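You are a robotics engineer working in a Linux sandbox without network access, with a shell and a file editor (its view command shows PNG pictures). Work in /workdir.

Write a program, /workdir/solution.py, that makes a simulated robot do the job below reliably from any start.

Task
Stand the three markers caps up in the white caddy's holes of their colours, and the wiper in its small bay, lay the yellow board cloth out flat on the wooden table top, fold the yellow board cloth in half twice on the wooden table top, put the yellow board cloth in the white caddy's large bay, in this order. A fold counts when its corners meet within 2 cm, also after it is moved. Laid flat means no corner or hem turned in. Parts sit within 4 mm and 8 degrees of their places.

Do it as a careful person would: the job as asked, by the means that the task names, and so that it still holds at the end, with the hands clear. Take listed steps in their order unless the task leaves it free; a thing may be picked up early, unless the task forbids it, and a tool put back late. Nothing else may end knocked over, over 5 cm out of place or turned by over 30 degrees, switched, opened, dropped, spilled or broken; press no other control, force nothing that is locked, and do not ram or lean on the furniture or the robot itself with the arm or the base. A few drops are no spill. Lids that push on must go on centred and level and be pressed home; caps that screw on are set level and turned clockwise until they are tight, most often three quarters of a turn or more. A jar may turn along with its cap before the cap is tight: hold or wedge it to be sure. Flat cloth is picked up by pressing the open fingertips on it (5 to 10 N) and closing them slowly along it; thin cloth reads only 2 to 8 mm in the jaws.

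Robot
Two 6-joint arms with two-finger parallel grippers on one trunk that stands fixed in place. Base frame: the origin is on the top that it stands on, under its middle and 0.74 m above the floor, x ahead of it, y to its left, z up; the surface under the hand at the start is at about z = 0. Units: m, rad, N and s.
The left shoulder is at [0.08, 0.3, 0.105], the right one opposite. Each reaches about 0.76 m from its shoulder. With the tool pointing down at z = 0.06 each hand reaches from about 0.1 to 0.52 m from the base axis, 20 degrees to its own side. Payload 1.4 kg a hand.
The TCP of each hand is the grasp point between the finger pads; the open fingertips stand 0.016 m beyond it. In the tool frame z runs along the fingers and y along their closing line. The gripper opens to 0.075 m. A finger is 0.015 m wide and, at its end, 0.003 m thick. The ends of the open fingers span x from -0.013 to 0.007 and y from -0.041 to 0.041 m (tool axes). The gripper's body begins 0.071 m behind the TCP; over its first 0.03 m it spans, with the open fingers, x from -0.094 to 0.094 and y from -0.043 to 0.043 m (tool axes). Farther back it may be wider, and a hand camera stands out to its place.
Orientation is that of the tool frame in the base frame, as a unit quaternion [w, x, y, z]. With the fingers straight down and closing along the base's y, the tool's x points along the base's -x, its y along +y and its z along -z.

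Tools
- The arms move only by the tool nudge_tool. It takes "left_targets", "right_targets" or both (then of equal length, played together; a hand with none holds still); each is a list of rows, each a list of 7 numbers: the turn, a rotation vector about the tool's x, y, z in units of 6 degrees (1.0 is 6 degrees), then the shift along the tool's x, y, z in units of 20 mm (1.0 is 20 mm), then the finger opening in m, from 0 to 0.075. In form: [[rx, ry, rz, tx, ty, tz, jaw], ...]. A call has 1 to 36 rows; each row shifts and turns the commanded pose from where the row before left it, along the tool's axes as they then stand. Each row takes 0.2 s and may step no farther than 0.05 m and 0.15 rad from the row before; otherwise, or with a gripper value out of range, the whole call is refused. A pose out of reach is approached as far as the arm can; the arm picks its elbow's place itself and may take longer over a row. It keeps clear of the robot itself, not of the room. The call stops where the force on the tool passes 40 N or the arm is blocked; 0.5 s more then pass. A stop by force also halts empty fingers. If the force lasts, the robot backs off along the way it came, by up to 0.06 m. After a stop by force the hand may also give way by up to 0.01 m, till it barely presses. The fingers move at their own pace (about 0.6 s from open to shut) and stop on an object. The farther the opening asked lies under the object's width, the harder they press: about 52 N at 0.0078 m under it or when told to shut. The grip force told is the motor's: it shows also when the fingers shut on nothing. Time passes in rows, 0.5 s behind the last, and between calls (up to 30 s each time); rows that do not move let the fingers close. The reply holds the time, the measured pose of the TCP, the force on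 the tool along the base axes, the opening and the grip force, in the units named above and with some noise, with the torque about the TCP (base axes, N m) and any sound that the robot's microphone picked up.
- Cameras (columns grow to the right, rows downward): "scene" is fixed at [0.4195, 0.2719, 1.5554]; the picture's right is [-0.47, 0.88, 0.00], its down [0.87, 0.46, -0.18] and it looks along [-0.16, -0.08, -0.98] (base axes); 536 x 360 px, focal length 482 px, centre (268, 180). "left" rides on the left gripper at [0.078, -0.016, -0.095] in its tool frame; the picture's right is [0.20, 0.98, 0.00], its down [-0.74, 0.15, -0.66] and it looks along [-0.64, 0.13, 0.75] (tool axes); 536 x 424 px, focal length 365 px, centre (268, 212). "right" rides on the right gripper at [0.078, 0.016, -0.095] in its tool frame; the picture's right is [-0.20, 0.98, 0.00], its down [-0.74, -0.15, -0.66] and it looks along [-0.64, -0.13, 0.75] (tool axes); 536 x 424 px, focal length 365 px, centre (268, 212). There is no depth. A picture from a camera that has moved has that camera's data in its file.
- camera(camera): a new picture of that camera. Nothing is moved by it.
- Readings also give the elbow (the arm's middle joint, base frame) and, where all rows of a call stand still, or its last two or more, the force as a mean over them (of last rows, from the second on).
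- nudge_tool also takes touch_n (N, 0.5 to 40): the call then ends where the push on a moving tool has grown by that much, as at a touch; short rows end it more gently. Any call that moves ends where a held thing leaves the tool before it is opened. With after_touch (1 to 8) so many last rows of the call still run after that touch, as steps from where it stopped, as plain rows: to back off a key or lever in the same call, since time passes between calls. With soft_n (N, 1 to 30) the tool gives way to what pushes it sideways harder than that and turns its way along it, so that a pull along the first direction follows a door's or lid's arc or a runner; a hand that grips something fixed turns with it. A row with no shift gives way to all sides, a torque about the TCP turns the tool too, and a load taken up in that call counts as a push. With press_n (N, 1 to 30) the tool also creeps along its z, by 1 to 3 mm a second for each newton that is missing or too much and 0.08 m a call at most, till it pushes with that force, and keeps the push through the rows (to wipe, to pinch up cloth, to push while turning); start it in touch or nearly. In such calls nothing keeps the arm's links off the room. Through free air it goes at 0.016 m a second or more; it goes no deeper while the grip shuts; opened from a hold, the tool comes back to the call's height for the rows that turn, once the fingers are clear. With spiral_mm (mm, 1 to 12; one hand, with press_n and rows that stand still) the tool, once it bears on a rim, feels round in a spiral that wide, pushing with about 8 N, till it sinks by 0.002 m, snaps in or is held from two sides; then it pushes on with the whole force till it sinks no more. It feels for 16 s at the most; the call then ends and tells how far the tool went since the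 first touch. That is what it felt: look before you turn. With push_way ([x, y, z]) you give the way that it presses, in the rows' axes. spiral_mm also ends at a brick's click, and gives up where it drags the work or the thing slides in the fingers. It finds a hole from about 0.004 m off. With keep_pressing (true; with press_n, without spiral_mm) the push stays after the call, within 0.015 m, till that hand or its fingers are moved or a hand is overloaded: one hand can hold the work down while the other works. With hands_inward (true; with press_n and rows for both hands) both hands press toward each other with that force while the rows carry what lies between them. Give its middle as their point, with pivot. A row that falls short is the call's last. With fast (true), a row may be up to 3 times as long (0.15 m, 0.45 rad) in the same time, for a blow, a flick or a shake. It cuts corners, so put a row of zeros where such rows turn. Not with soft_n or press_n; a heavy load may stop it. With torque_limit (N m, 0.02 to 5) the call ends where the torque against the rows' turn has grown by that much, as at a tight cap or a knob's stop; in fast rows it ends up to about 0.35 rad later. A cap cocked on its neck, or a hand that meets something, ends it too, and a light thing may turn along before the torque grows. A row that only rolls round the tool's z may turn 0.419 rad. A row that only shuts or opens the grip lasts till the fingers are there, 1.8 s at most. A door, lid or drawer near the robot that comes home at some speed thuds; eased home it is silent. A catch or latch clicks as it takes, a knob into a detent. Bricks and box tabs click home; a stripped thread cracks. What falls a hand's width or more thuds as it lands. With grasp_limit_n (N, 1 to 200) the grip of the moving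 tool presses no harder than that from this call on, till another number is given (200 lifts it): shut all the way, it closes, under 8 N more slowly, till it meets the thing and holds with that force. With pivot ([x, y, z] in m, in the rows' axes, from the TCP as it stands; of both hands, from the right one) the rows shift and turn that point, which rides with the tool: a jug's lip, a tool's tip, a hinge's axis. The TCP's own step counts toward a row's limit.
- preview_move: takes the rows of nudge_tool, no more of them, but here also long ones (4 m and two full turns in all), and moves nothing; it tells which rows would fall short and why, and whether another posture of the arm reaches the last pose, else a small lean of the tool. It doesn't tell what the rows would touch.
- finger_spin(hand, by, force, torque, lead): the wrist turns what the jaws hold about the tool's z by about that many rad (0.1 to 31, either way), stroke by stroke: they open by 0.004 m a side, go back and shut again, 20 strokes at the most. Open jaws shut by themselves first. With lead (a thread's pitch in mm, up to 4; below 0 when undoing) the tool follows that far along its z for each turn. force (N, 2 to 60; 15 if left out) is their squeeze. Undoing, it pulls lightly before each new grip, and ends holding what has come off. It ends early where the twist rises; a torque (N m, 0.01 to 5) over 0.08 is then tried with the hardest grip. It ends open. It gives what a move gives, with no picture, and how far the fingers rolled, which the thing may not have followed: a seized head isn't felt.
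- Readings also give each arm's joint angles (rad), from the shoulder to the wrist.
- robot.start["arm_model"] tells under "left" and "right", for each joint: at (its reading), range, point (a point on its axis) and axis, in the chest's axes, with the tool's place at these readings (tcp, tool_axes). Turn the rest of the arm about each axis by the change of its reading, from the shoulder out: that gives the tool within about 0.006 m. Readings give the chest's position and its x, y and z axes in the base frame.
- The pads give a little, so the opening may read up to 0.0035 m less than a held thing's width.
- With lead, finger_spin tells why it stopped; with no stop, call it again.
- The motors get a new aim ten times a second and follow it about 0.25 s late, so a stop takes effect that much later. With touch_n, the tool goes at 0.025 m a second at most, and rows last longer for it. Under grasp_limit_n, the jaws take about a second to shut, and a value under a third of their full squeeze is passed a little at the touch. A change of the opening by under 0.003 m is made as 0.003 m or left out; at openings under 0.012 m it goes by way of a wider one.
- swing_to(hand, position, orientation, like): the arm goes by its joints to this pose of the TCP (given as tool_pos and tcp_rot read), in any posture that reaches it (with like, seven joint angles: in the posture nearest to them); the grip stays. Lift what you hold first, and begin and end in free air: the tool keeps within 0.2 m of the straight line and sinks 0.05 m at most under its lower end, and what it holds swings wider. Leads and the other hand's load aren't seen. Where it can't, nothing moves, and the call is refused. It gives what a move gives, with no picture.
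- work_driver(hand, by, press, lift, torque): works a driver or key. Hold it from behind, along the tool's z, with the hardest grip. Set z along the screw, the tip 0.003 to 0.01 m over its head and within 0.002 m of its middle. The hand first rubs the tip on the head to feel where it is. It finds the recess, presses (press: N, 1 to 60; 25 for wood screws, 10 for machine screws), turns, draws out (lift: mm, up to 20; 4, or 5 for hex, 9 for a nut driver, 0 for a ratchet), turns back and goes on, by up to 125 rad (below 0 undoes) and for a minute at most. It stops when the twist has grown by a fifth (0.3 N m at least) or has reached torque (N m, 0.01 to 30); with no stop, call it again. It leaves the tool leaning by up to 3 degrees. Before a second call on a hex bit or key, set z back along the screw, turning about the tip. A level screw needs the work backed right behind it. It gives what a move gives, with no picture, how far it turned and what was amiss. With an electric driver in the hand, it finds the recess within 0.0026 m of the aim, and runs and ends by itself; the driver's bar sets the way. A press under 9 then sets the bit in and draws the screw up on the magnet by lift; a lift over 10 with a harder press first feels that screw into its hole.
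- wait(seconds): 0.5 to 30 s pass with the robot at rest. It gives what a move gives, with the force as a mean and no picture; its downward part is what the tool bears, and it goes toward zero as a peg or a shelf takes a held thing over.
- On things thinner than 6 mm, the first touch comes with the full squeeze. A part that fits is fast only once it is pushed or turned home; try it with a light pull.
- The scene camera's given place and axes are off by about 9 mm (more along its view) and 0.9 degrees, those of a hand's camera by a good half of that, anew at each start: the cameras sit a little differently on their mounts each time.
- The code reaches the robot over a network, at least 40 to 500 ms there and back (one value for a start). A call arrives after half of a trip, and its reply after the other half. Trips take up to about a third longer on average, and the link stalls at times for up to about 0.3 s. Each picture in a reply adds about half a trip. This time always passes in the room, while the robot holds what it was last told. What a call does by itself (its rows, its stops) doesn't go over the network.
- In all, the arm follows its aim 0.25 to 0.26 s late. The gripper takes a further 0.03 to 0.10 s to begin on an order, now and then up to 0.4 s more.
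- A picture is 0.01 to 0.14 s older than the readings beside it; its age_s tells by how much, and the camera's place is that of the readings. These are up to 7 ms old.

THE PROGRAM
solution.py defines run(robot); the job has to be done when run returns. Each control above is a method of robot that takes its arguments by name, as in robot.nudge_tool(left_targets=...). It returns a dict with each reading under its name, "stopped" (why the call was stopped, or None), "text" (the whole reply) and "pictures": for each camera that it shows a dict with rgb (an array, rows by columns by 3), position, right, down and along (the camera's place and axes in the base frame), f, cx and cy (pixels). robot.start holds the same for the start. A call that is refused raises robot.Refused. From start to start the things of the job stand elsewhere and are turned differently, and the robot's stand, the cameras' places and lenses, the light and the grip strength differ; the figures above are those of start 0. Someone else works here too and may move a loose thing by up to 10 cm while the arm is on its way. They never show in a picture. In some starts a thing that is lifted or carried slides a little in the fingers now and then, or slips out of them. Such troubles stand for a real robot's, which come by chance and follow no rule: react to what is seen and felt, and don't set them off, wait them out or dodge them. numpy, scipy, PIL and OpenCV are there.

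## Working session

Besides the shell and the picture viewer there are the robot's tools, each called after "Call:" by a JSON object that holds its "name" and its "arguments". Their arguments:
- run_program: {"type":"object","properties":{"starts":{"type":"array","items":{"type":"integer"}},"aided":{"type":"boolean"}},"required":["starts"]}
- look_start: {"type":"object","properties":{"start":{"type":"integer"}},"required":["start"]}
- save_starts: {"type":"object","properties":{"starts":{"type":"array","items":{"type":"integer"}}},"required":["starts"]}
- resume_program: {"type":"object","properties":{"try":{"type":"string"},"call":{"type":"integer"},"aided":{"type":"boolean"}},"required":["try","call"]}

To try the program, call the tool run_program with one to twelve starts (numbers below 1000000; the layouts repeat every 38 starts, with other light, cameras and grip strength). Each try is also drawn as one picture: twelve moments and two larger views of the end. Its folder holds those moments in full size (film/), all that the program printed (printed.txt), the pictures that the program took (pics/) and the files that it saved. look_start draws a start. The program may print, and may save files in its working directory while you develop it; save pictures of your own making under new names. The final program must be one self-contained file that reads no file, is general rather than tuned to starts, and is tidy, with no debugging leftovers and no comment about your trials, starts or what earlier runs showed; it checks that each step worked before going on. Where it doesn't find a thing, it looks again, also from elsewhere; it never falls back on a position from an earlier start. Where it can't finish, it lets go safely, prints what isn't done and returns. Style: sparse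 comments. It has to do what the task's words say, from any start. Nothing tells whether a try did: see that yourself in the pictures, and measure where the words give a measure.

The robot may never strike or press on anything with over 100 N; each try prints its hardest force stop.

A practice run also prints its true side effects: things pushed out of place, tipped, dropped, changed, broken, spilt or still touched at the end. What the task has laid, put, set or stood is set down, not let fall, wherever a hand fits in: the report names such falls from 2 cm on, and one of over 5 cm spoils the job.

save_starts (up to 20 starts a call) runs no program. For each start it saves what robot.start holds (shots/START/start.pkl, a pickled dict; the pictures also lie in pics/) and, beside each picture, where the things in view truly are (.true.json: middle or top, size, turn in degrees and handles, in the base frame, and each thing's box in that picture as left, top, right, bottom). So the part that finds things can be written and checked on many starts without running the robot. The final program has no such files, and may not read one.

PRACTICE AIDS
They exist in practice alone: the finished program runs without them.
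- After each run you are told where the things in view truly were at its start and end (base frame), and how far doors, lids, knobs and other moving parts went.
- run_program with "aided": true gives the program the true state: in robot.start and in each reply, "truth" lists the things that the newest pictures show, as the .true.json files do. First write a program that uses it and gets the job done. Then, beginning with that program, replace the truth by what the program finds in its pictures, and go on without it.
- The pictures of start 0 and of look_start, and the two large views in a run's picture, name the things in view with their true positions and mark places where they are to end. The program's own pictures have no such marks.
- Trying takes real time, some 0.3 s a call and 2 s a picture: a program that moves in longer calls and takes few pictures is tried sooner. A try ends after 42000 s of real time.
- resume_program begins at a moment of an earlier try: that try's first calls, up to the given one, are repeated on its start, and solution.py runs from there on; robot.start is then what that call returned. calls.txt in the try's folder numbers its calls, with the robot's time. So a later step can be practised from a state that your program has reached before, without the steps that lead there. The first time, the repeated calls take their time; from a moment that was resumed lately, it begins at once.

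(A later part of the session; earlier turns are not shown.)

```bash
cd /workdir; cat dev/src/j_cloth.py
```

```text
AHEAD, LEFT = heading(0), heading(np.pi / 2)
CORNERS_APART, PASSES = 0.015, 220


def square_at(middle, depth=CLOTH_SIDE, width=CLOTH_SIDE):
    return [middle + AHEAD * x * depth / 2 + LEFT * y * width / 2 for x, y in ((-1, 1), (-1, -1), (1, -1), (1, 1))]


class Cloth:
    """Spreads, folds and stows the cloth."""

    def __init__(self, bench):
        self.bench, self.body, self.hands = bench, bench.body, Hands(bench)
        self.left, self.right = bench.left, bench.right
        self.spot, self.table_edge, self.looks, self.shares = None, None, [], []
        self.folds, self.is_smooth, self.smoothings, self.slides, self.setbacks = 0, False, 0, 0, 0
        self.sides = cycle(rad([0, -50, 40]))

    def find_spot(self):
        """Picks the free place, before both arms and at the table's far edge, where the cloth is to lie."""
        views = self.hands.look_at({self.left: np.array([0.42, 0.2, 0]), self.right: np.array([0.3, -0.06, 0])})
        bare, ranges = top_view(views, ["wood", "yellow"], 0.0)
        blocked = cv2.morphologyEx(np.uint8((bare < 0.5) & (ranges < 2)), cv2.MORPH_OPEN, np.ones((5, 5), np.uint8)) > 0
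        beyond = np.where(blocked & (TABLE.x > 0.35), TABLE.x, 0.5).min(1)
        self.table_edge = float(np.median(beyond[np.abs(TABLE.y[:, 0] - 0.15) < 0.1]))
        x = self.table_edge - 0.017 - CLOTH_SIDE / 2
        clutter = TABLE.y[blocked & (np.abs(TABLE.x - x) < CLOTH_SIDE / 2) & (TABLE.y < 0.02)]
        self.spot = np.array([x, max(0.1, clutter.max(initial=-1) + 0.012 + CLOTH_SIDE / 2), 0])

    def lay(self, span, turning, aside=0.0, draw=0.025):
        """Lets the cloth hang from both hands and draws it over the table's edge onto its spot; from higher up, it comes nearer."""
        hands, left, right, (x, y, _) = self.hands, self.left, self.right, self.spot + aside * LEFT
        start, line = (tips_of(left) + tips_of(right)) / 2, bearing(tips_of(left) - tips_of(right))
        yaws = {arm: yaw_of(arm) + (np.pi / 2 - line) * (arm in turning) for arm in (left, right)}
        out, near = self.table_edge + 0.055, x - CLOTH_SIDE / 2 + 0.004
        span = max(span, 0.175)
        lean = HEM_LEAN + 3.5 * max(0.205 - span, 0)

        def abreast(*middles):
            return {arm: [(middle + sign * LEFT * span / 2, yaws[arm], toward(-sign * LEFT, lean)) for middle in middles]
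                    for arm, sign in ((left, 1), (right, -1))}

        halfway = heading((line + np.pi / 2) / 2) * span / 2
        lifts = {arm: [(at_height(start + sign * halfway, 0.16), yaw_of(arm), toward(-sign * unit(halfway), lean))]
                 for arm, sign in ((left, 1), (right, -1))}
        hands.carry({arm: lifts[arm] + route for arm, route in abreast((0.42, y, 0.34)).items()}, 0.2)
        if max(left.width, right.width) < 0.00115:
            raise Setback("the cloth is held too weakly to hang beyond the table")
        hands.carry(abreast((out, y, 0.34)), 0.2)
        hands.carry(abreast((out, y, 0.17), (near + max(0.055 - draw, 0), y, draw), (near, y, 0.012)), 0.2)
        hands.let_go([left, right], 0.034, -0.005 * AHEAD)

    def hindrance(self, points):
        """How far each point is from where the left hand can easily take cloth: in reach, off the caddy's walls and the markers."""
        reach, local = np.linalg.norm(points - self.left.base, axis=1), apply(inverse(self.bench.caddy), points)[:, :2]
        room = np.maximum(BAY_HALF - np.abs(local - LARGE_BAY[:2]).max(1), (np.abs(local) - CADDY_HALF).max(1))
        flaws = [0.17 - reach, reach - 0.42, points[:, 0] - self.table_edge + 0.03, 5 * (0.045 - room)]
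        flaws += [0.17 - np.linalg.norm(points[:, :2] - post[:2], axis=1) for post in self.body.posts]
        return np.maximum(flaws, 0).sum(0)

    def take_hold(self, outline, quad):
        """Takes loose cloth by its outline, on another side each time, and folded cloth by its top layer."""
        if self.folds or distance(outline.points.mean(0), self.bay()) < 0.12:
            depths = cv2.distanceTransform(outline.mask, cv2.DIST_L2, 3) * TABLE.step
            points = np.stack([TABLE.x, TABLE.y, 0 * TABLE.x], 2)[depths > 0.7 * min(depths.max(), 0.04)]
            offsets = np.linalg.norm(points - quad.on_side(1, 0.047) - 0.03 * quad.inward[1], axis=1)
            self.hands.pluck(self.left, at_height(points[np.argmin(offsets + 2 * self.hindrance(points))], 0.008))
        else:
            points = outline.points
            best = int(np.argmax(points @ heading(next(self.sides))))
            steps = np.abs(wrap(np.arange(len(points)) - best - 40 * (outline.share > 0.45), len(points)))
            index = int(np.argmin(steps * TABLE.step + 10 * self.hindrance(points)))
            self.hands.scoop({self.left: Grasp(points[index], outline.inward(index), 0.028, tilt=rad(3.5))})

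    def unfurl(self, outline, quad):
        """Hung from any point, the cloth ends in a corner; hung from both of them, in a corner next to that one."""
        hands, left, right, (x, y, _) = self.hands, self.left, self.right, self.spot
        self.body.park(right)
        try:
            self.take_hold(outline, quad)
        finally:
            self.folds, self.shares = 0, []
        top = self.spot + [0.025, 0, 0.6]
        hands.carry({left: [(at_height(tips_of(left), 0.25), yaw_of(left), UPRIGHT), (top, bearing(top - left.base), UPRIGHT)]}, 0.22)
        hands.catch(right, tips_of(left))
        reach, out = heading(rad(80)) * min(distance(tips_of(left), tips_of(right)) - 0.03, 0.3) / 2, self.table_edge + 0.07
        for middles in ([(x + 0.1, y + 0.07, 0.34), (out, y + 0.06, 0.32)], [(out, y + 0.06, 0.16), (x - 0.11, y + 0.08, 0.03)]):
            hands.carry({left: [(middle + reach, 0.0, UPRIGHT) for middle in middles],
                         right: [(middle - reach, rad(80), toward(heading(1.2), rad(25))) for middle in middles]}, 0.2)
        hands.let_go([left])
        third = hands.find_tip(left, np.cross(unit(reach), UP), np.array([x + 0.08, y + 0.04, 0]))
        hem = max(third.edges, key=lambda edge: edge @ (tips_of(right) - third.tip))
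        hands.scoop({left: Grasp(third.tip + 0.04 * hem, unit(third.inward - hem * (third.inward @ hem)))})
        self.lay(min(distance(tips_of(left), tips_of(right)) + 0.01, CLOTH_SIDE - 0.07), [left], 0.015, 0.09)

    def hem_grasps(self, quad, side):
        """Both hands on the near or the far hem."""
        return {arm: HemGrasp(quad.corners[side + (sign < 0)], sign * quad.along[side], quad.inward[side])
                for arm, sign in ((self.left, 1 - side), (self.right, side - 1))}

    def spread(self, outline, quad):
        """Lays the cloth anew from its better hem or, if it is bunched or that doesn't help, from scratch."""
        flaws = {side: abs(quad.lengths[side] - CLOTH_SIDE) + quad.dents[side] + 0.025 * (side == 0) for side in (0, 2)}
        sides = [side for side in sorted(flaws, key=flaws.get) if flaws[side] < 0.08
                 and all(0.168 < grasp.point[0] < self.table_edge - 0.012 for grasp in self.hem_grasps(quad, side).values())]
        needed, self.is_smooth = min(self.shares[-1] + 0.03, 0.9) if self.shares else 0.52, False
        if sides and not self.folds and quad.share > needed and self.setbacks < 3 and len(self.shares) < 8:
            side = sides[self.setbacks % len(sides)]
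            self.hands.scoop(self.hem_grasps(quad, side), tries=2)
            span = max(distance(tips_of(self.left), tips_of(self.right)), min(quad.lengths[side], CLOTH_SIDE) - 2 * HEM_INSET)
            self.lay(span, [self.left, self.right])
            self.shares.append(quad.share)
        else:
            self.unfurl(outline, quad)

    def stretch(self, corners, way, z, pulls=None):
        """Pats down the corners of a hem, pulls it along if asked, and strokes it out to them.
        Each arm has a corner and the way out to it."""
        self.hands.pat({arm: (corner - 0.011 * (out + way), unit(out + way)) for arm, (corner, out) in corners.items()}, z)
        self.hands.touch({arm: (corner - 0.06 * out - 0.014 * way, way) for arm, (corner, out) in corners.items()}, z)
        self.hands.stroke({arm: [pulls[arm] if pulls else STILL, 0.058 * out] for arm, (_, out) in corners.items()})

    def smooth(self, quad):
        """Pulls the open cloth square onto its spot and smooths its near hem."""
        grasps, skew = self.hem_grasps(quad, 0), bearing(quad.inward[0] - quad.inward[2])
        self.is_smooth, self.smoothings = True, self.smoothings + 1
        self.left.jaw = self.right.jaw = 0.004
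        self.body.travel({arm: first_in_reach(arm, grasp.poses(arm), 0.04) @ BACKED for arm, grasp in grasps.items()})
        points = np.array([grasp.point for grasp in grasps.values()])
        pulls = self.spot + (points - quad.corners.mean(0)) @ rot(skew * UP) - points
        pulls[:, 0] = np.maximum(pulls[:, 0] - max(pulls[:, 0].max(), 0), np.minimum(0.184 - points[:, 0], 0))
        pulls[:, 1] = np.clip(pulls[:, 1].mean(), -0.015, 0.015)
        self.stretch({self.left: (quad.corners[0], -quad.along[0]), self.right: (quad.corners[1], quad.along[0])},
                     -quad.inward[0], 0.002, dict(zip(grasps, pulls)))

    def fold_over(self, quad, side, grasps, z, peak, overhang):
        """Lays this side on the opposite one. The hem comes to lie beyond the fingertips, which stop short by that.
        Returns the way that it went and, for each arm, the corner and the way out to it."""
        hands, way, along = self.hands, unit(quad.inward[side] - quad.inward[side - 2]), -quad.along[side - 2]
        insets = {arm: (grasp.point - grasp.corner) @ quad.along[side] for arm, grasp in grasps.items()}
        outs = {arm: along if arm is self.right else -along for arm in grasps}
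        corners = {arm: quad.corners[side - 1 - (arm is self.right)] for arm in grasps}
        yaws = {arm: yaw_of(arm) for arm in grasps}

        def swing(*places):
            ends = {arm: corners[arm] + along * insets[arm] - way * overhang[0] - outs[arm] * overhang[1] for arm in grasps}
            hands.carry({arm: [(grasp.point + (ends[arm] - grasp.point) * share + min(height, peak) * UP, yaws[arm],
                                toward(-outs[arm], grasp.lean)) for share, height in places] for arm, grasp in grasps.items()}, 0.13)

        swing((0.26, 0.072), (0.5, 0.1), (0.72, 0.078))
        for places in ([(0.95, 0.033), (1.0, 0.011)], [(1.0, 0.011)]):
            corners = {arm: hands.sight(arm, corners[arm], way, outs[arm], z) for arm in grasps}
            swing(*places)
        hands.let_go(list(grasps), aside=0.012 * way)
        return {arm: (corners[arm], outs[arm]) for arm in grasps}, way

    def fold_once(self, quad):
        """Lays the near half on the far half. A missed grasp rucks the hem, which then has to be smoothed anew."""
        grasps, self.is_smooth = self.hem_grasps(quad, 0), False
        self.hands.scoop(grasps, tries=1)
        corners, way = self.fold_over(quad, 0, grasps, 0.002, 0.08, (0.015, 0))
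        self.folds, self.smoothings, self.looks = 1, 0, list(quad.corners[2:] - 0.08 * AHEAD)
        self.stretch(corners, way, 0.004)

    def fold_again(self, strip):
        """Lays the left half on the right half."""
        self.hands.pin(self.right, strip.corners.mean(0) - 0.01 * LEFT)
        grasp = self.hands.shovel(self.left, strip, 2, 0.065, 0.03, self.right)
        self.body.park(self.right)
        self.fold_over(strip, 3, {self.left: grasp}, 0.004, 0.045, (grasp.depth - 0.005, 0.007))
        self.folds, self.slides, self.is_smooth, self.looks = 2, 0, False, [strip.corners[2] - 0.07 * AHEAD + 0.04 * LEFT]

    def flatten(self, packet):
        """Pats down the open corner of the folded cloth."""
        self.is_smooth, self.looks, self.left.jaw = True, [packet.corners[2] - 0.07 * AHEAD + 0.04 * LEFT], 0.004
        self.body.park(self.right)
        self.body.travel({self.left: self.left.within_reach(pointing(packet.corners.mean(0) + 0.07 * UP, 0.0))})
        inward = packet.inward[1] + packet.inward[2]
        self.hands.pat({self.left: (packet.corners[2] + 0.011 * inward, -unit(inward))}, 0.008)

    def stow(self, packet):
        """Draws the folded cloth by its spine over the rim and into the bay."""
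        hands, arm = self.hands, self.left
        self.body.park(self.right)
        self.bench.caddy_in(self.bench.look_over(arm, apply(self.bench.caddy, LARGE_BAY), back=0.13))
        bay, across = self.bay() - 0.011 * AHEAD, self.bench.caddy[:3, 1]
        hands.shovel(arm, packet, 4, packet.lengths[3] / 2, -0.04)
        way = across * np.sign(across[1])
        yaw = yaw_of(arm) + wrap(bearing(way) - bearing(-packet.inward[3]))
        hands.carry({arm: [(bay + way * s + z * UP, yaw, UPRIGHT) for s, z in ((-0.25, 0.04), (-0.13, 0.06), (-0.03, 0.06))]})
        hands.carry({arm: [(bay + way * s + z * UP, yaw, UPRIGHT) for s, z in ((0.016, 0.04), (0.034, 0.018))]}, 0.08)
        hands.let_go([arm], 0.03)
        self.looks = [bay]

    def slide(self, middle):
        """Draws the folded cloth to the middle of the bay under one fingertip, which shifts no layer."""
        arm, step = self.left, self.bay() + 0.007 * (LEFT - AHEAD) - middle
        self.slides, self.looks, arm.jaw = self.slides + 1, [self.bay()], 0.004
        self.body.travel({arm: arm.within_reach(pointing(middle + 0.075 * UP, bearing(middle - arm.base)), margin=0.1)})
        self.hands.touch({arm: (middle, STILL)}, 0.012)
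        self.hands.stroke({arm: [step + 0.006 * unit(step)]})

    def bay(self):
        return at_height(apply(self.bench.caddy, LARGE_BAY), 0)

    def room_in_bay(self, points):
        return BAY_HALF - np.abs(apply(inverse(self.bench.caddy), points) - LARGE_BAY)[..., :2].max()

    def corners_meet(self, arm, quad, corner, turns=(0,)):
        """Whether close looks, from these sides, show the layers' corners together."""
        point, inward = at_height(quad.corners[corner], 0.006), unit(quad.inward[corner] + quad.inward[corner - 1])
        views = (self.hands.peer(arm, point, rot(rad(turn) * UP) @ inward) for turn in turns)
        return all(corner_spread(view, point, inward, 0.0035 * self.folds) < CORNERS_APART for view in views)

    def set_down(self):
        """Draws whatever is still held onto the table, by one hand, and takes the hands off it."""
        other, arm = sorted((self.right, self.left), key=lambda arm: (holds_cloth(arm), arm.jaw == 0))
        x, y, z = tips_of(arm)
        if arm.jaw == 0 and z > (0.03 if y < 0.45 else 0.07):
            over, end = (min(x, self.spot[0]), self.spot[1], z), self.spot + [-0.11, 0, 0.04]
            with suppress(Setback):
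                self.body.grip({other: 0.03})
                self.body.park(other)
            try:
                self.hands.carry({arm: [(point, yaw_of(arm), UPRIGHT) for point in (over, end)]})
            except Setback:
                with suppress(Setback):
                    self.body.travel({arm: arm.within_reach(pointing(end + TIP * UP, bearing(end - arm.base)))}, 0.15)
        with suppress(Setback):
            self.hands.let_go([arm, other])

    def put_away(self):
        self.find_spot()
        for _ in range(PASSES):
            try:
                if self.advance():
                    return
                self.setbacks = 0
            except Setback:
                self.setbacks += 1
                self.set_down()
        raise Failed("the cloth could not be folded and put away")

    def advance(self):
        """Measures the cloth and takes the step that its shape calls for. A bad fold is undone. True once the job is done."""
        looks, self.looks = self.looks, square_at(self.spot - 0.03 * AHEAD, 0.23, 0.26)
        outline = self.hands.measure(looks, (0.002, 0.004, 0.008)[self.folds], -0.1 if self.folds else 0.08)
        quad, middle, folds = outline.quad(AHEAD), outline.points.mean(0), self.folds * (self.setbacks < 3)
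        is_stowed = folds == 2 and outline.share > 0.18 and self.room_in_bay(outline.points) > -0.008
        is_in_sight = is_stowed and (self.room_in_bay(quad.corners[2]) > 0.012 or self.slides >= 2)
        if is_in_sight and self.corners_meet(self.left, quad, 2, (-12, 12)):
            return True
        if folds == 2 and not is_in_sight and self.room_in_bay(middle) > 0.045 and self.slides < 3:
            self.slide(middle)
        elif folds == 2 and middle[1] < 0.23 and self.is_packet(quad):
            self.stow(quad)
        elif folds == 2 and middle[1] < 0.23 and not self.is_smooth and quad.measures(CLOTH_SIDE / 2, CLOTH_SIDE / 2, 0.03, 0.03):
            self.flatten(quad)
        elif folds and self.is_strip(quad):
            self.fold_again(quad)
        elif (self.is_smooth or not self.setbacks) and self.is_flat(quad) and self.is_handy(quad):
            self.fold_once(quad)
        elif not self.is_smooth and self.is_open(quad) and self.is_handy(quad):
            self.smooth(quad)
        else:
            self.spread(outline, quad)
        return False

    def is_packet(self, quad):
        return quad.measures(CLOTH_SIDE / 2, CLOTH_SIDE / 2, 0.025, 0.022) and self.corners_meet(self.right, quad, 2)

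    def is_strip(self, quad):
        """A hem that is shorter than the fold is rucked or has a corner turned in."""
        return (quad.measures(CLOTH_SIDE / 2, CLOTH_SIDE, 0.018, 0.022) and quad.lengths[2] > quad.lengths[0] - 0.011
                and self.corners_meet(self.left, quad, 3) and self.corners_meet(self.right, quad, 2))

    def is_open(self, quad):
        return quad.measures(CLOTH_SIDE, CLOTH_SIDE, 0.045, 0.03) and quad.share > 0.92

    def is_flat(self, quad):
        """The demands ease a little once the cloth has been smoothed several times in vain."""
        ease = min(1 + 0.08 * max(self.smoothings - 3, 0), 1.5)
        return (quad.measures(CLOTH_SIDE - 0.003, CLOTH_SIDE - 0.003, 0.012 * ease, 0.011 * ease) and quad.share > 0.92
                and quad.blunts.max() < 0.0105 * ease and quad.skews.max() < rad(3.5) * ease)

    def is_handy(self, quad):
        xs = quad.corners[:, 0]
        return np.abs(quad.corners - square_at(self.spot)).max() < 0.065 and xs.min() > 0.166 and xs.max() < self.table_edge + 0.012
```

```bash
cd /workdir; cat dev/exp_u1.py; cat dev/src/k_main.py
```

```text
PEEK = False
def shot(hands, arm, tag):
    v = hands.bench.look(arm); KEEP.add(v.n); C = corners(hands.bench)
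    say(tag, 'pic', v.n, 'tips', mm(tips_of(arm)), 'w%.1f' % (arm.width * 1000), C is not None and mm(C[K[0]]))
K = [0]
def uncurl(self, arm, point, inward, V):
    grasp = Grasp(point, inward, V['depth'] / 1000, V['gap'] / 1000, 0.0)
    pose = self.hover({arm: grasp})[arm]; say('edge', mm(grasp.point), 'yaw', int(np.degrees(yaw_of(arm))), 'tilt', np.degrees(tilt_of(arm)).round())
    for _ in range(2): self.body.go(arm, shifted(pose, V['zp'] / 1000 * UP), speed=0.06)
    self.body.grip({arm: 0.0}); shot(self, arm, 'pinched')
    if holds_cloth(arm):
        start, yaw, tilt = at_height(tips_of(arm), 0), yaw_of(arm), tilt_of(arm)
        for path in V['paths']:
            self.carry({arm: [(start + inward * s / 1000 + z / 1000 * UP, yaw, tilt) for s, z in path]}, 0.1); shot(self, arm, 'at %s' % (path[-1],))
    self.let_go([arm], 0.03); shot(self, arm, 'released')
def experiment(robot):
    V = dict(run='093_start170', call=365, k=1, depth=13, gap=17, zp=6, reps=1, paths=(((25, 35), (60, 28), (70, 8)), ((50, 33), (15, 30), (-6, 16)))); V.update(variant())
    cloth, args = resume(robot, V['run'], V['call']); quad = args[-1]; hands = cloth.hands
    for k in [V['k']] * V['reps']:
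        arm = cloth.left if k in (0, 3) else cloth.right; inward = unit(quad.inward[k] + quad.inward[k - 1])
        v = hands.peer(arm, quad.corners[k], rot(rad(60) * UP) @ inward); KEEP.add(v.n); C = corners(cloth.bench); K[0] = int(np.argmin(np.linalg.norm(C - quad.corners[k], axis=1))); say('before pic', v.n, mm(C[K[0]]), mm(quad.corners[k]), mm(quad.blunts))
        uncurl(hands, arm, quad.corners[k], inward, V)
        v = hands.peer(arm, quad.corners[k], rot(rad(60) * UP) @ inward); KEEP.add(v.n); say('after pic', v.n, mm(corners(cloth.bench)[K[0]]))
        quad = hands.measure(square_at(cloth.spot - 0.03 * AHEAD, 0.23, 0.26)).quad(AHEAD); say('quad', mm(quad.lengths), mm(quad.dents), mm(quad.blunts), mm(corners(cloth.bench)))
def outer(robot):
    try: experiment(robot)
    finally: print(*OUT, sep='\n')
run = guarded(outer)


def run(robot):
    bench = Bench(robot)
    parts, cloth = Parts(bench), Cloth(bench)
    steps = {"standing the markers in their holes": lambda: [parts.stand_marker(colour) for colour in bench.hole_colours[::-1]],
             "putting the wiper in its bay": parts.stow_wiper,
             "spreading, folding and stowing the cloth": cloth.put_away}
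    try:
        bench.survey()
        for name in list(steps):
            steps[name]()
            del steps[name]
    except (Failed, robot.Refused) as error:
        print(f"Stopped: {error}. Not done: {'; '.join(steps)}.")
        with suppress(Failed, robot.Refused):
            (parts.put_back if len(steps) > 1 else cloth.set_down)()
    with suppress(Failed, robot.Refused):
        bench.body.park(bench.left, bench.right)
```

```bash
cd /workdir; cat dev/exp_s11.py; echo ------; cat dev/exp_s12.py; echo ------; cat dev/hooks.py; echo ------; cat dev/dbgc.py; echo -----; cat dev/var_stow.py
```

```text
PEEK = False; BEGAN = time.time(); CAP = 84 * 60
try: VAR = variant()
except Exception: VAR = dict(inset=12)
HEM_INSET = VAR['inset'] / 1000
spy(Cloth, 'fold_over', None, lambda s, r, quad, side, *a: (s.bench.look(s.left), T(s.bench, 'LANDED%d' % side)))
spy(HemGrasp, 'point_in', None, lambda g, p, o: log('  POINT', mm(g.point), p is not None and mm(p - g.point)))
_advance = Cloth.advance
def advance(self):
    age = time.time() - BEGAN
    if age > CAP - 300 and LAST[0] not in ('fold_once', 'fold_again', 'flatten', 'stow', 'slide') or age > CAP + 240: raise Failed('time')
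    if not _advance(self): return False
    C = corners(self.bench); say('DONE', COUNT['call'], int(age / 60), C is not None and mm(max(distance(a, b) for a, b in combinations(C, 2)))); print(OUT[-1])
    if age > CAP - 900: return True
    self.setbacks = 3; self.looks = [self.bay()]
    return _advance(self)
Cloth.advance = advance
run = guarded(run)
------
import random
PEEK = False; BEGAN = time.time(); CAP = 54 * 60
HEM_INSET = 0.024; RNG = random.Random(time.time_ns()); PASSES = 60
TILTS = [2.5, 4, 5.5, 7, 8.5]
def quick(self, quad, right_side, inset):
    KIND[0] = 'quick'; log('== quick call', COUNT['call'], time.strftime('%H:%M:%S')); grasps = {}
    for arm, side in ((self.right, right_side), (self.left, 2 - right_side)):
        sign = 1 - side if arm is self.left else side - 1
        g = Grasp(quad.on_side(side, sign * inset), quad.inward[side], gap=0.007, tilt=rad(RNG.choice(TILTS)), yaw=bearing(sign * quad.along[side]), lean=HEM_LEAN)
        try: first_in_reach(arm, g.poses(arm), 0.04); grasps[arm] = g
        except Setback: log('  unreachable', arm.side, side, mm(g.point), round(np.degrees(g.tilt), 1))
    if not grasps: return
    poses = self.hands.hover(grasps); self.hands.pinch(grasps, poses)
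    held = {a: g for a, g in grasps.items() if holds_cloth(a)}
    if held: self.body.play({a: [shifted(a.read_pose, -k * 0.006 * UP - 0.003 * k * g.inward) for k in (1, 2, 3)] for a, g in held.items()})
    for a in grasps: a.jaw = 0.025
    self.body.play({a: [a.read_pose] * 2 + [shifted(a.read_pose, h * UP) for h in (0.02, 0.04)] for a in grasps})
def trial(self, quad):
    for side, inset in ((2, 0.09), (0, 0.066), (2, 0.057)):
        try: quick(self, quad, side, inset)
        except Setback as e: log('  quick failed', e)
    KIND[0] = 'spread'; log('== spread call', COUNT['call'], time.strftime('%H:%M:%S'))
    grasps = missed = self.hem_grasps(quad, 2)
    for k in range(3):
        for g in missed.values(): g.tilt = rad(RNG.choice(TILTS[1:4]))
        self.hands.pinch(missed, self.hands.hover(missed))
        missed = {a: g for a, g in grasps.items() if not holds_cloth(a)}
        if not missed: break
    else: raise Setback('nothing')
    span = max(distance(tips_of(self.left), tips_of(self.right)), min(quad.lengths[2], CLOTH_SIDE) - 2 * HEM_INSET)
    self.lay(span, [self.left, self.right])
def advance(self):
    if time.time() - BEGAN > CAP: raise Failed('time')
    looks = square_at(self.spot - 0.03 * AHEAD, 0.23, 0.26)
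    outline = self.hands.measure(looks if self.looks else [], 0.002, 0.08); self.looks = looks
    quad = outline.quad(AHEAD); flaw = abs(quad.lengths[2] - CLOTH_SIDE) + quad.dents[2]
    if quad.share > 0.75 and flaw < 0.07 and self.setbacks < 2 and all(0.3 < g.point[0] < self.table_edge - 0.008 for g in self.hem_grasps(quad, 2).values()):
        self.shares = []; trial(self, quad)
    else:
        self.spread(outline, quad)
    return False
Cloth.advance = advance
run = guarded(run)
------
from itertools import combinations
PRESSED = {}; KIND = ['job']; LAST = [None]; OUT = []
def say(*a): log(*a); OUT.append(' '.join(map(str, a)))
_grip = Body.grip
def grip(self, jaws, rows=1, **o):
    r = _grip(self, jaws, rows, **o)
    if 'press_n' in o and min(jaws.values()) > 0: PRESSED.update({a: (a.pose, a.width) for a in jaws})
    return r
Body.grip = grip
_pinch = Hands.pinch
def pinch(self, grasps, poses):
    edges = {a: g.point for a, g in grasps.items()}
    _pinch(self, grasps, poses)
    for a, g in grasps.items():
        P, w = PRESSED[a]; y = P[:3, 1] * np.sign(P[:3, 1] @ g.inward); tips = apply(P, FINGER_END)
        log('SCOOP', dict(kind=KIND[0], arm=a.side[0], n=COUNT['call'], depth=mm(g.jaw - g.gap), gap=mm(g.gap), tilt=round(float(np.degrees(g.tilt)), 1),
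            io=round(float(g.inward @ unit(g.point - a.base)), 2), lean=int(np.degrees(np.arcsin(abs(P[2, 0])))), true_tilt=round(float(np.degrees(np.arcsin(y[2]))), 1),
            true_gap=round(float((edges[a] - tips) @ g.inward + w / 2) * 1000, 1), z=round(float(tips[2]) * 1000, 1), w=round(a.width * 1000, 1), held=bool(holds_cloth(a))))
Hands.pinch = pinch
for _n in ('unfurl', 'spread', 'smooth', 'fold_once', 'fold_again', 'flatten', 'stow', 'slide', 'set_down'):
    spy(Cloth, _n, lambda s, *a, _n=_n: (KIND.__setitem__(0, _n), LAST.__setitem__(0, None)), lambda s, r, *a, _n=_n: LAST.__setitem__(0, _n))
def corners(bench):
    t = [t for t in bench.body.truth or [] if 'cloth' in t['name']]
    return np.array(t[0]['own_corners']) if t else None
def peek(hands, arms, tag):
    log('  PEEK', KIND[0], tag, [(a.side[0], hands.bench.look(a).n, mm(tips_of(a))) for a in arms]); T(hands.bench, tag)
spy(Hands, 'shovel', None, lambda s, r, arm, *a: (log('  SHOVEL w%.1f' % (arm.width * 1000)), peek(s, [arm], 'shovelled')))
spy(Hands, 'pluck', lambda s, arm, p: log('  PLUCK', mm(p)), lambda s, r, arm, p: log('  PLUCKED w%.1f' % (arm.width * 1000)))
_corner_spread = corner_spread
def corner_spread(view, point, inward, thickness):
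    KEEP.add(view.n); d = _corner_spread(view, point, inward, thickness); C = corners(BENCH[0]); ray = unit(view.camera.position - point); true = -1
    tag = 'fold_once' if thickness < .005 else 'stow' if point[1] > .5 else 'fold_again'
    log('  CLOSEUP', tag, view.arm.side[0], view.n, int(np.degrees(bearing(ray))), int(np.degrees(np.arcsin(ray[2]))), mm(point)); T(BENCH[0], 'closeup')
    if C is not None:
        C = C[np.argsort(np.linalg.norm(C - point, axis=1))[:2 if tag == 'fold_once' else 4]]; true = max(distance(a, b) for a, b in combinations(C, 2))
    say('  SPREAD', tag, view.arm.side[0], view.n, 'est %.1f true %.1f' % (min(d, .999) * 1000, true * 1000), 'in', int(np.degrees(bearing(inward)))); return d
spy(Cloth, 'room_in_bay', None, lambda s, r, p: r > -.05 and log('  room %.1f' % (r * 1000), np.ndim(p)))
spy(Hands, 'measure', None, lambda s, o, *a: (LAST[0] in ('fold_once', 'fold_again', 'flatten', 'stow', 'slide') and T(s.bench, 'RESULT ' + LAST[0]), KIND.__setitem__(0, 'job')))
spy(Cloth, 'fold_once', lambda s, *a: S(s.bench, 'FLAT'))
------
def mm(x): return (np.array(x) * 1000).round().astype(int).tolist()
def spy(cls, name, before=None, after=None):
    f = getattr(cls, name)
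    def g(self, *a, **k):
        if before: before(self, *a, **k)
        try: r = f(self, *a, **k)
        except Failed as e:
            if not hasattr(e, 'told'): e.told = 1; log('  !!', name, e)
            raise
        if after: after(self, r, *a, **k)
        return r
    setattr(cls, name, g)
def stage(name):
    def before(self, *a, **k):
        log('==', name, 'call', COUNT['call'], time.strftime('%H:%M:%S'))
        save_state(self.bench, 'state%d.pkl' % COUNT['call'])
        pickle.dump((name, getattr(self, 'spot', 0), getattr(self, 'table_edge', 0), [(type(x).__name__, vars(x)) if hasattr(x, '__dict__') else (None, x) for x in a if name != 'lay']), open('stage%d.pkl' % COUNT['call'], 'wb'))
    return before
for _n in ('unfurl', 'spread', 'lay', 'smooth', 'fold_once', 'fold_again', 'flatten', 'stow', 'slide', 'set_down'): spy(Cloth, _n, stage(_n))
spy(Cloth, 'find_spot', None, lambda s, r: log('  spot', mm(s.spot), s.table_edge))
spy(Cloth, 'fold_over')
spy(Hands, 'sight', None, lambda s, r, arm, c, *a: (log('  SIGHT', arm.side[0], COUNT['call'], 'tips', mm(tips_of(arm)), 'corner', mm(r), 'moved', mm(r - c)), T(s.bench, 'sight')))
def told_quad(s, q, *a): log('  quad %.2f' % q.share, mm(q.corners[:, :2]), mm(q.lengths), 'dents', mm(q.dents), 'blunts', mm(q.blunts), np.degrees(q.skews).astype(int))
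_quad = Outline.quad; spy(Outline, 'quad', None, told_quad)
spy(Hands, 'measure', None, lambda s, o, *a: (T(s.bench, 'measured'), log('  share %.2f' % o.share)))
spy(Hands, 'find_tip', None, lambda s, c, *a: (T(s.bench, 'tip'), log('  tip', desc(c))))
spy(Outline, 'edge', None, lambda s, p, near, *a: log('  sight', mm(near), p is not None and mm(p - near)))
_hanging_tip = hanging_tip
def hanging_tip(view, line):
    r = _hanging_tip(view, line); log('  hanging', mm(line), r and (mm(r[0]), mm(r[1]))); return r
spy(Hands, 'close_on', lambda s, arm, tip, best, jam: (T(s.bench, 'hang'), log('  close_on', mm(tip), int(np.degrees(best)))), lambda s, r, arm, *a: log('  closed_on', int(np.degrees(r)), 'lean', int(np.degrees(np.linalg.norm(tilt_of(arm)))), mm(arm.width)))
spy(Hands, 'hover', None, lambda s, r, *a: T(s.bench, 'hover'))
spy(Hands, 'catch', None, lambda s, r, arm, *a: (s.bench.look(arm), T(s.bench, 'caught')))
spy(Hands, 'pinch', None, lambda s, r, grasps, *a, **k: ([s.bench.look(arm) for arm in grasps], T(s.bench, 'closed'), log('  pressed', [mm(g.point) for g in grasps.values()])) if PEEK else None)
spy(Hands, 'carry', None, lambda s, r, routes, *a: S(s.bench, 'high') if PEEK and max(tips_of(arm)[2] for arm in routes) > 0.25 else None); spy(Cloth, 'fold_again')
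PEEK = True
for _n in ('pick_marker', 'move_marker', 'press_home', 'insert_marker', 'pick_wiper', 'seat_wiper', 'put_back'): spy(Parts, _n, stage(_n))
for _n in ('marker_stands', 'wiper_sits'): spy(Parts, _n, None, lambda s, r, *a: log('  check', r))
spy(Bench, 'survey'); spy(Bench, 'search'); spy(Cloth, 'put_away', stage('put_away'))
BENCH = []
_init = Bench.__init__
def bench_init(self, robot):
    _init(self, robot); BENCH[:] = [self]
    if robot.start['clock'] < 0.01: pickle.dump(robot.start, open('start.pkl', 'wb'))
Bench.__init__ = bench_init
def resume(robot, run, call):
    bench = restore(robot, run, 'state%d.pkl' % call); name, spot, edge, a = pickle.load(open(f'/workdir/runs/{run}/stage{call}.pkl', 'rb'))
    cloth = Cloth(bench); cloth.spot, cloth.table_edge = spot, edge
    def thaw(kind, x):
        if kind is None: return x
        o = object.__new__(globals()[kind]); vars(o).update(x); return o
    return cloth, [thaw(*x) for x in a]
-----
_shovel = Hands.shovel
def direct(self, arm, quad, plies, inset, onward):
    body, inward, point, arm.jaw = self.body, quad.inward[3], quad.on_side(3, inset), 0.05
    body.travel({arm: arm.within_reach(pointing(point + 0.05 * UP + 0.013 * inward, bearing(inward) + np.pi / 2))})
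    point = Outline([self.look(arm)], 0.006).edge(point, inward)
    if point is None: raise Setback('the cloth has moved')
    start = blade(point - 0.012 * inward, inward, arm.jaw)
    try:
        body.go(arm, shifted(start, 0.025 * UP)); body.go(arm, shifted(start, 0.002 * UP), speed=0.05)
        press = dict(press_n=2, push_way=downward([start])); body.grip({arm: arm.jaw}, 2, **press)
        body.go(arm, shifted(start, 0.038 * inward), speed=0.026, **press)
        body.play({arm: [shifted(arm.read_pose, -0.0012 * k * UP) for k in range(1, 5)]}, [0.75, 0.5, 0.25, 0]); body.grip({arm: 0.0})
        if not holds_cloth(arm) or arm.width < 0.0025:
            body.grip({arm: 0.02}); body.go(arm, shifted(arm.pose, -0.045 * inward), speed=0.08)
            raise Setback("the finger did not get under the cloth")
    finally:
        self.carry({arm: [(at_height(tips_of(arm) + share * onward * inward, z), yaw_of(arm), tilt) for share, z, tilt in ((0.2, 0.035, 0.7 * tilt_of(arm)), (1, 0.042, UPRIGHT))]}, 0.13)
    log('  SHOVEL w%.1f' % (arm.width * 1000)); peek(self, [arm], 'shovelled')
STOW = ['corner']
def shovel(self, arm, quad, plies, *a):
    how = STOW[0] if plies == 4 else 'corner'; log('  HOW', plies, how, SHOVEL_DEPTH)
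    return (direct if how == 'direct' else _shovel)(self, arm, quad, plies, *a)
Hands.shovel = shovel
def _shut(self, r, paths, openings=None, **o):
    if openings is not None and len(paths) == 1 and KIND[0] in ('fold_again', 'stow'):
        arm = next(iter(paths)); v = BENCH[0].look(arm); KEEP.add(v.n); log('  SHUT', KIND[0], v.n, mm(tips_of(arm)), 'w%.1f' % (arm.width * 1000)); T(BENCH[0], 'shut')
spy(Body, 'play', None, _shut)
```

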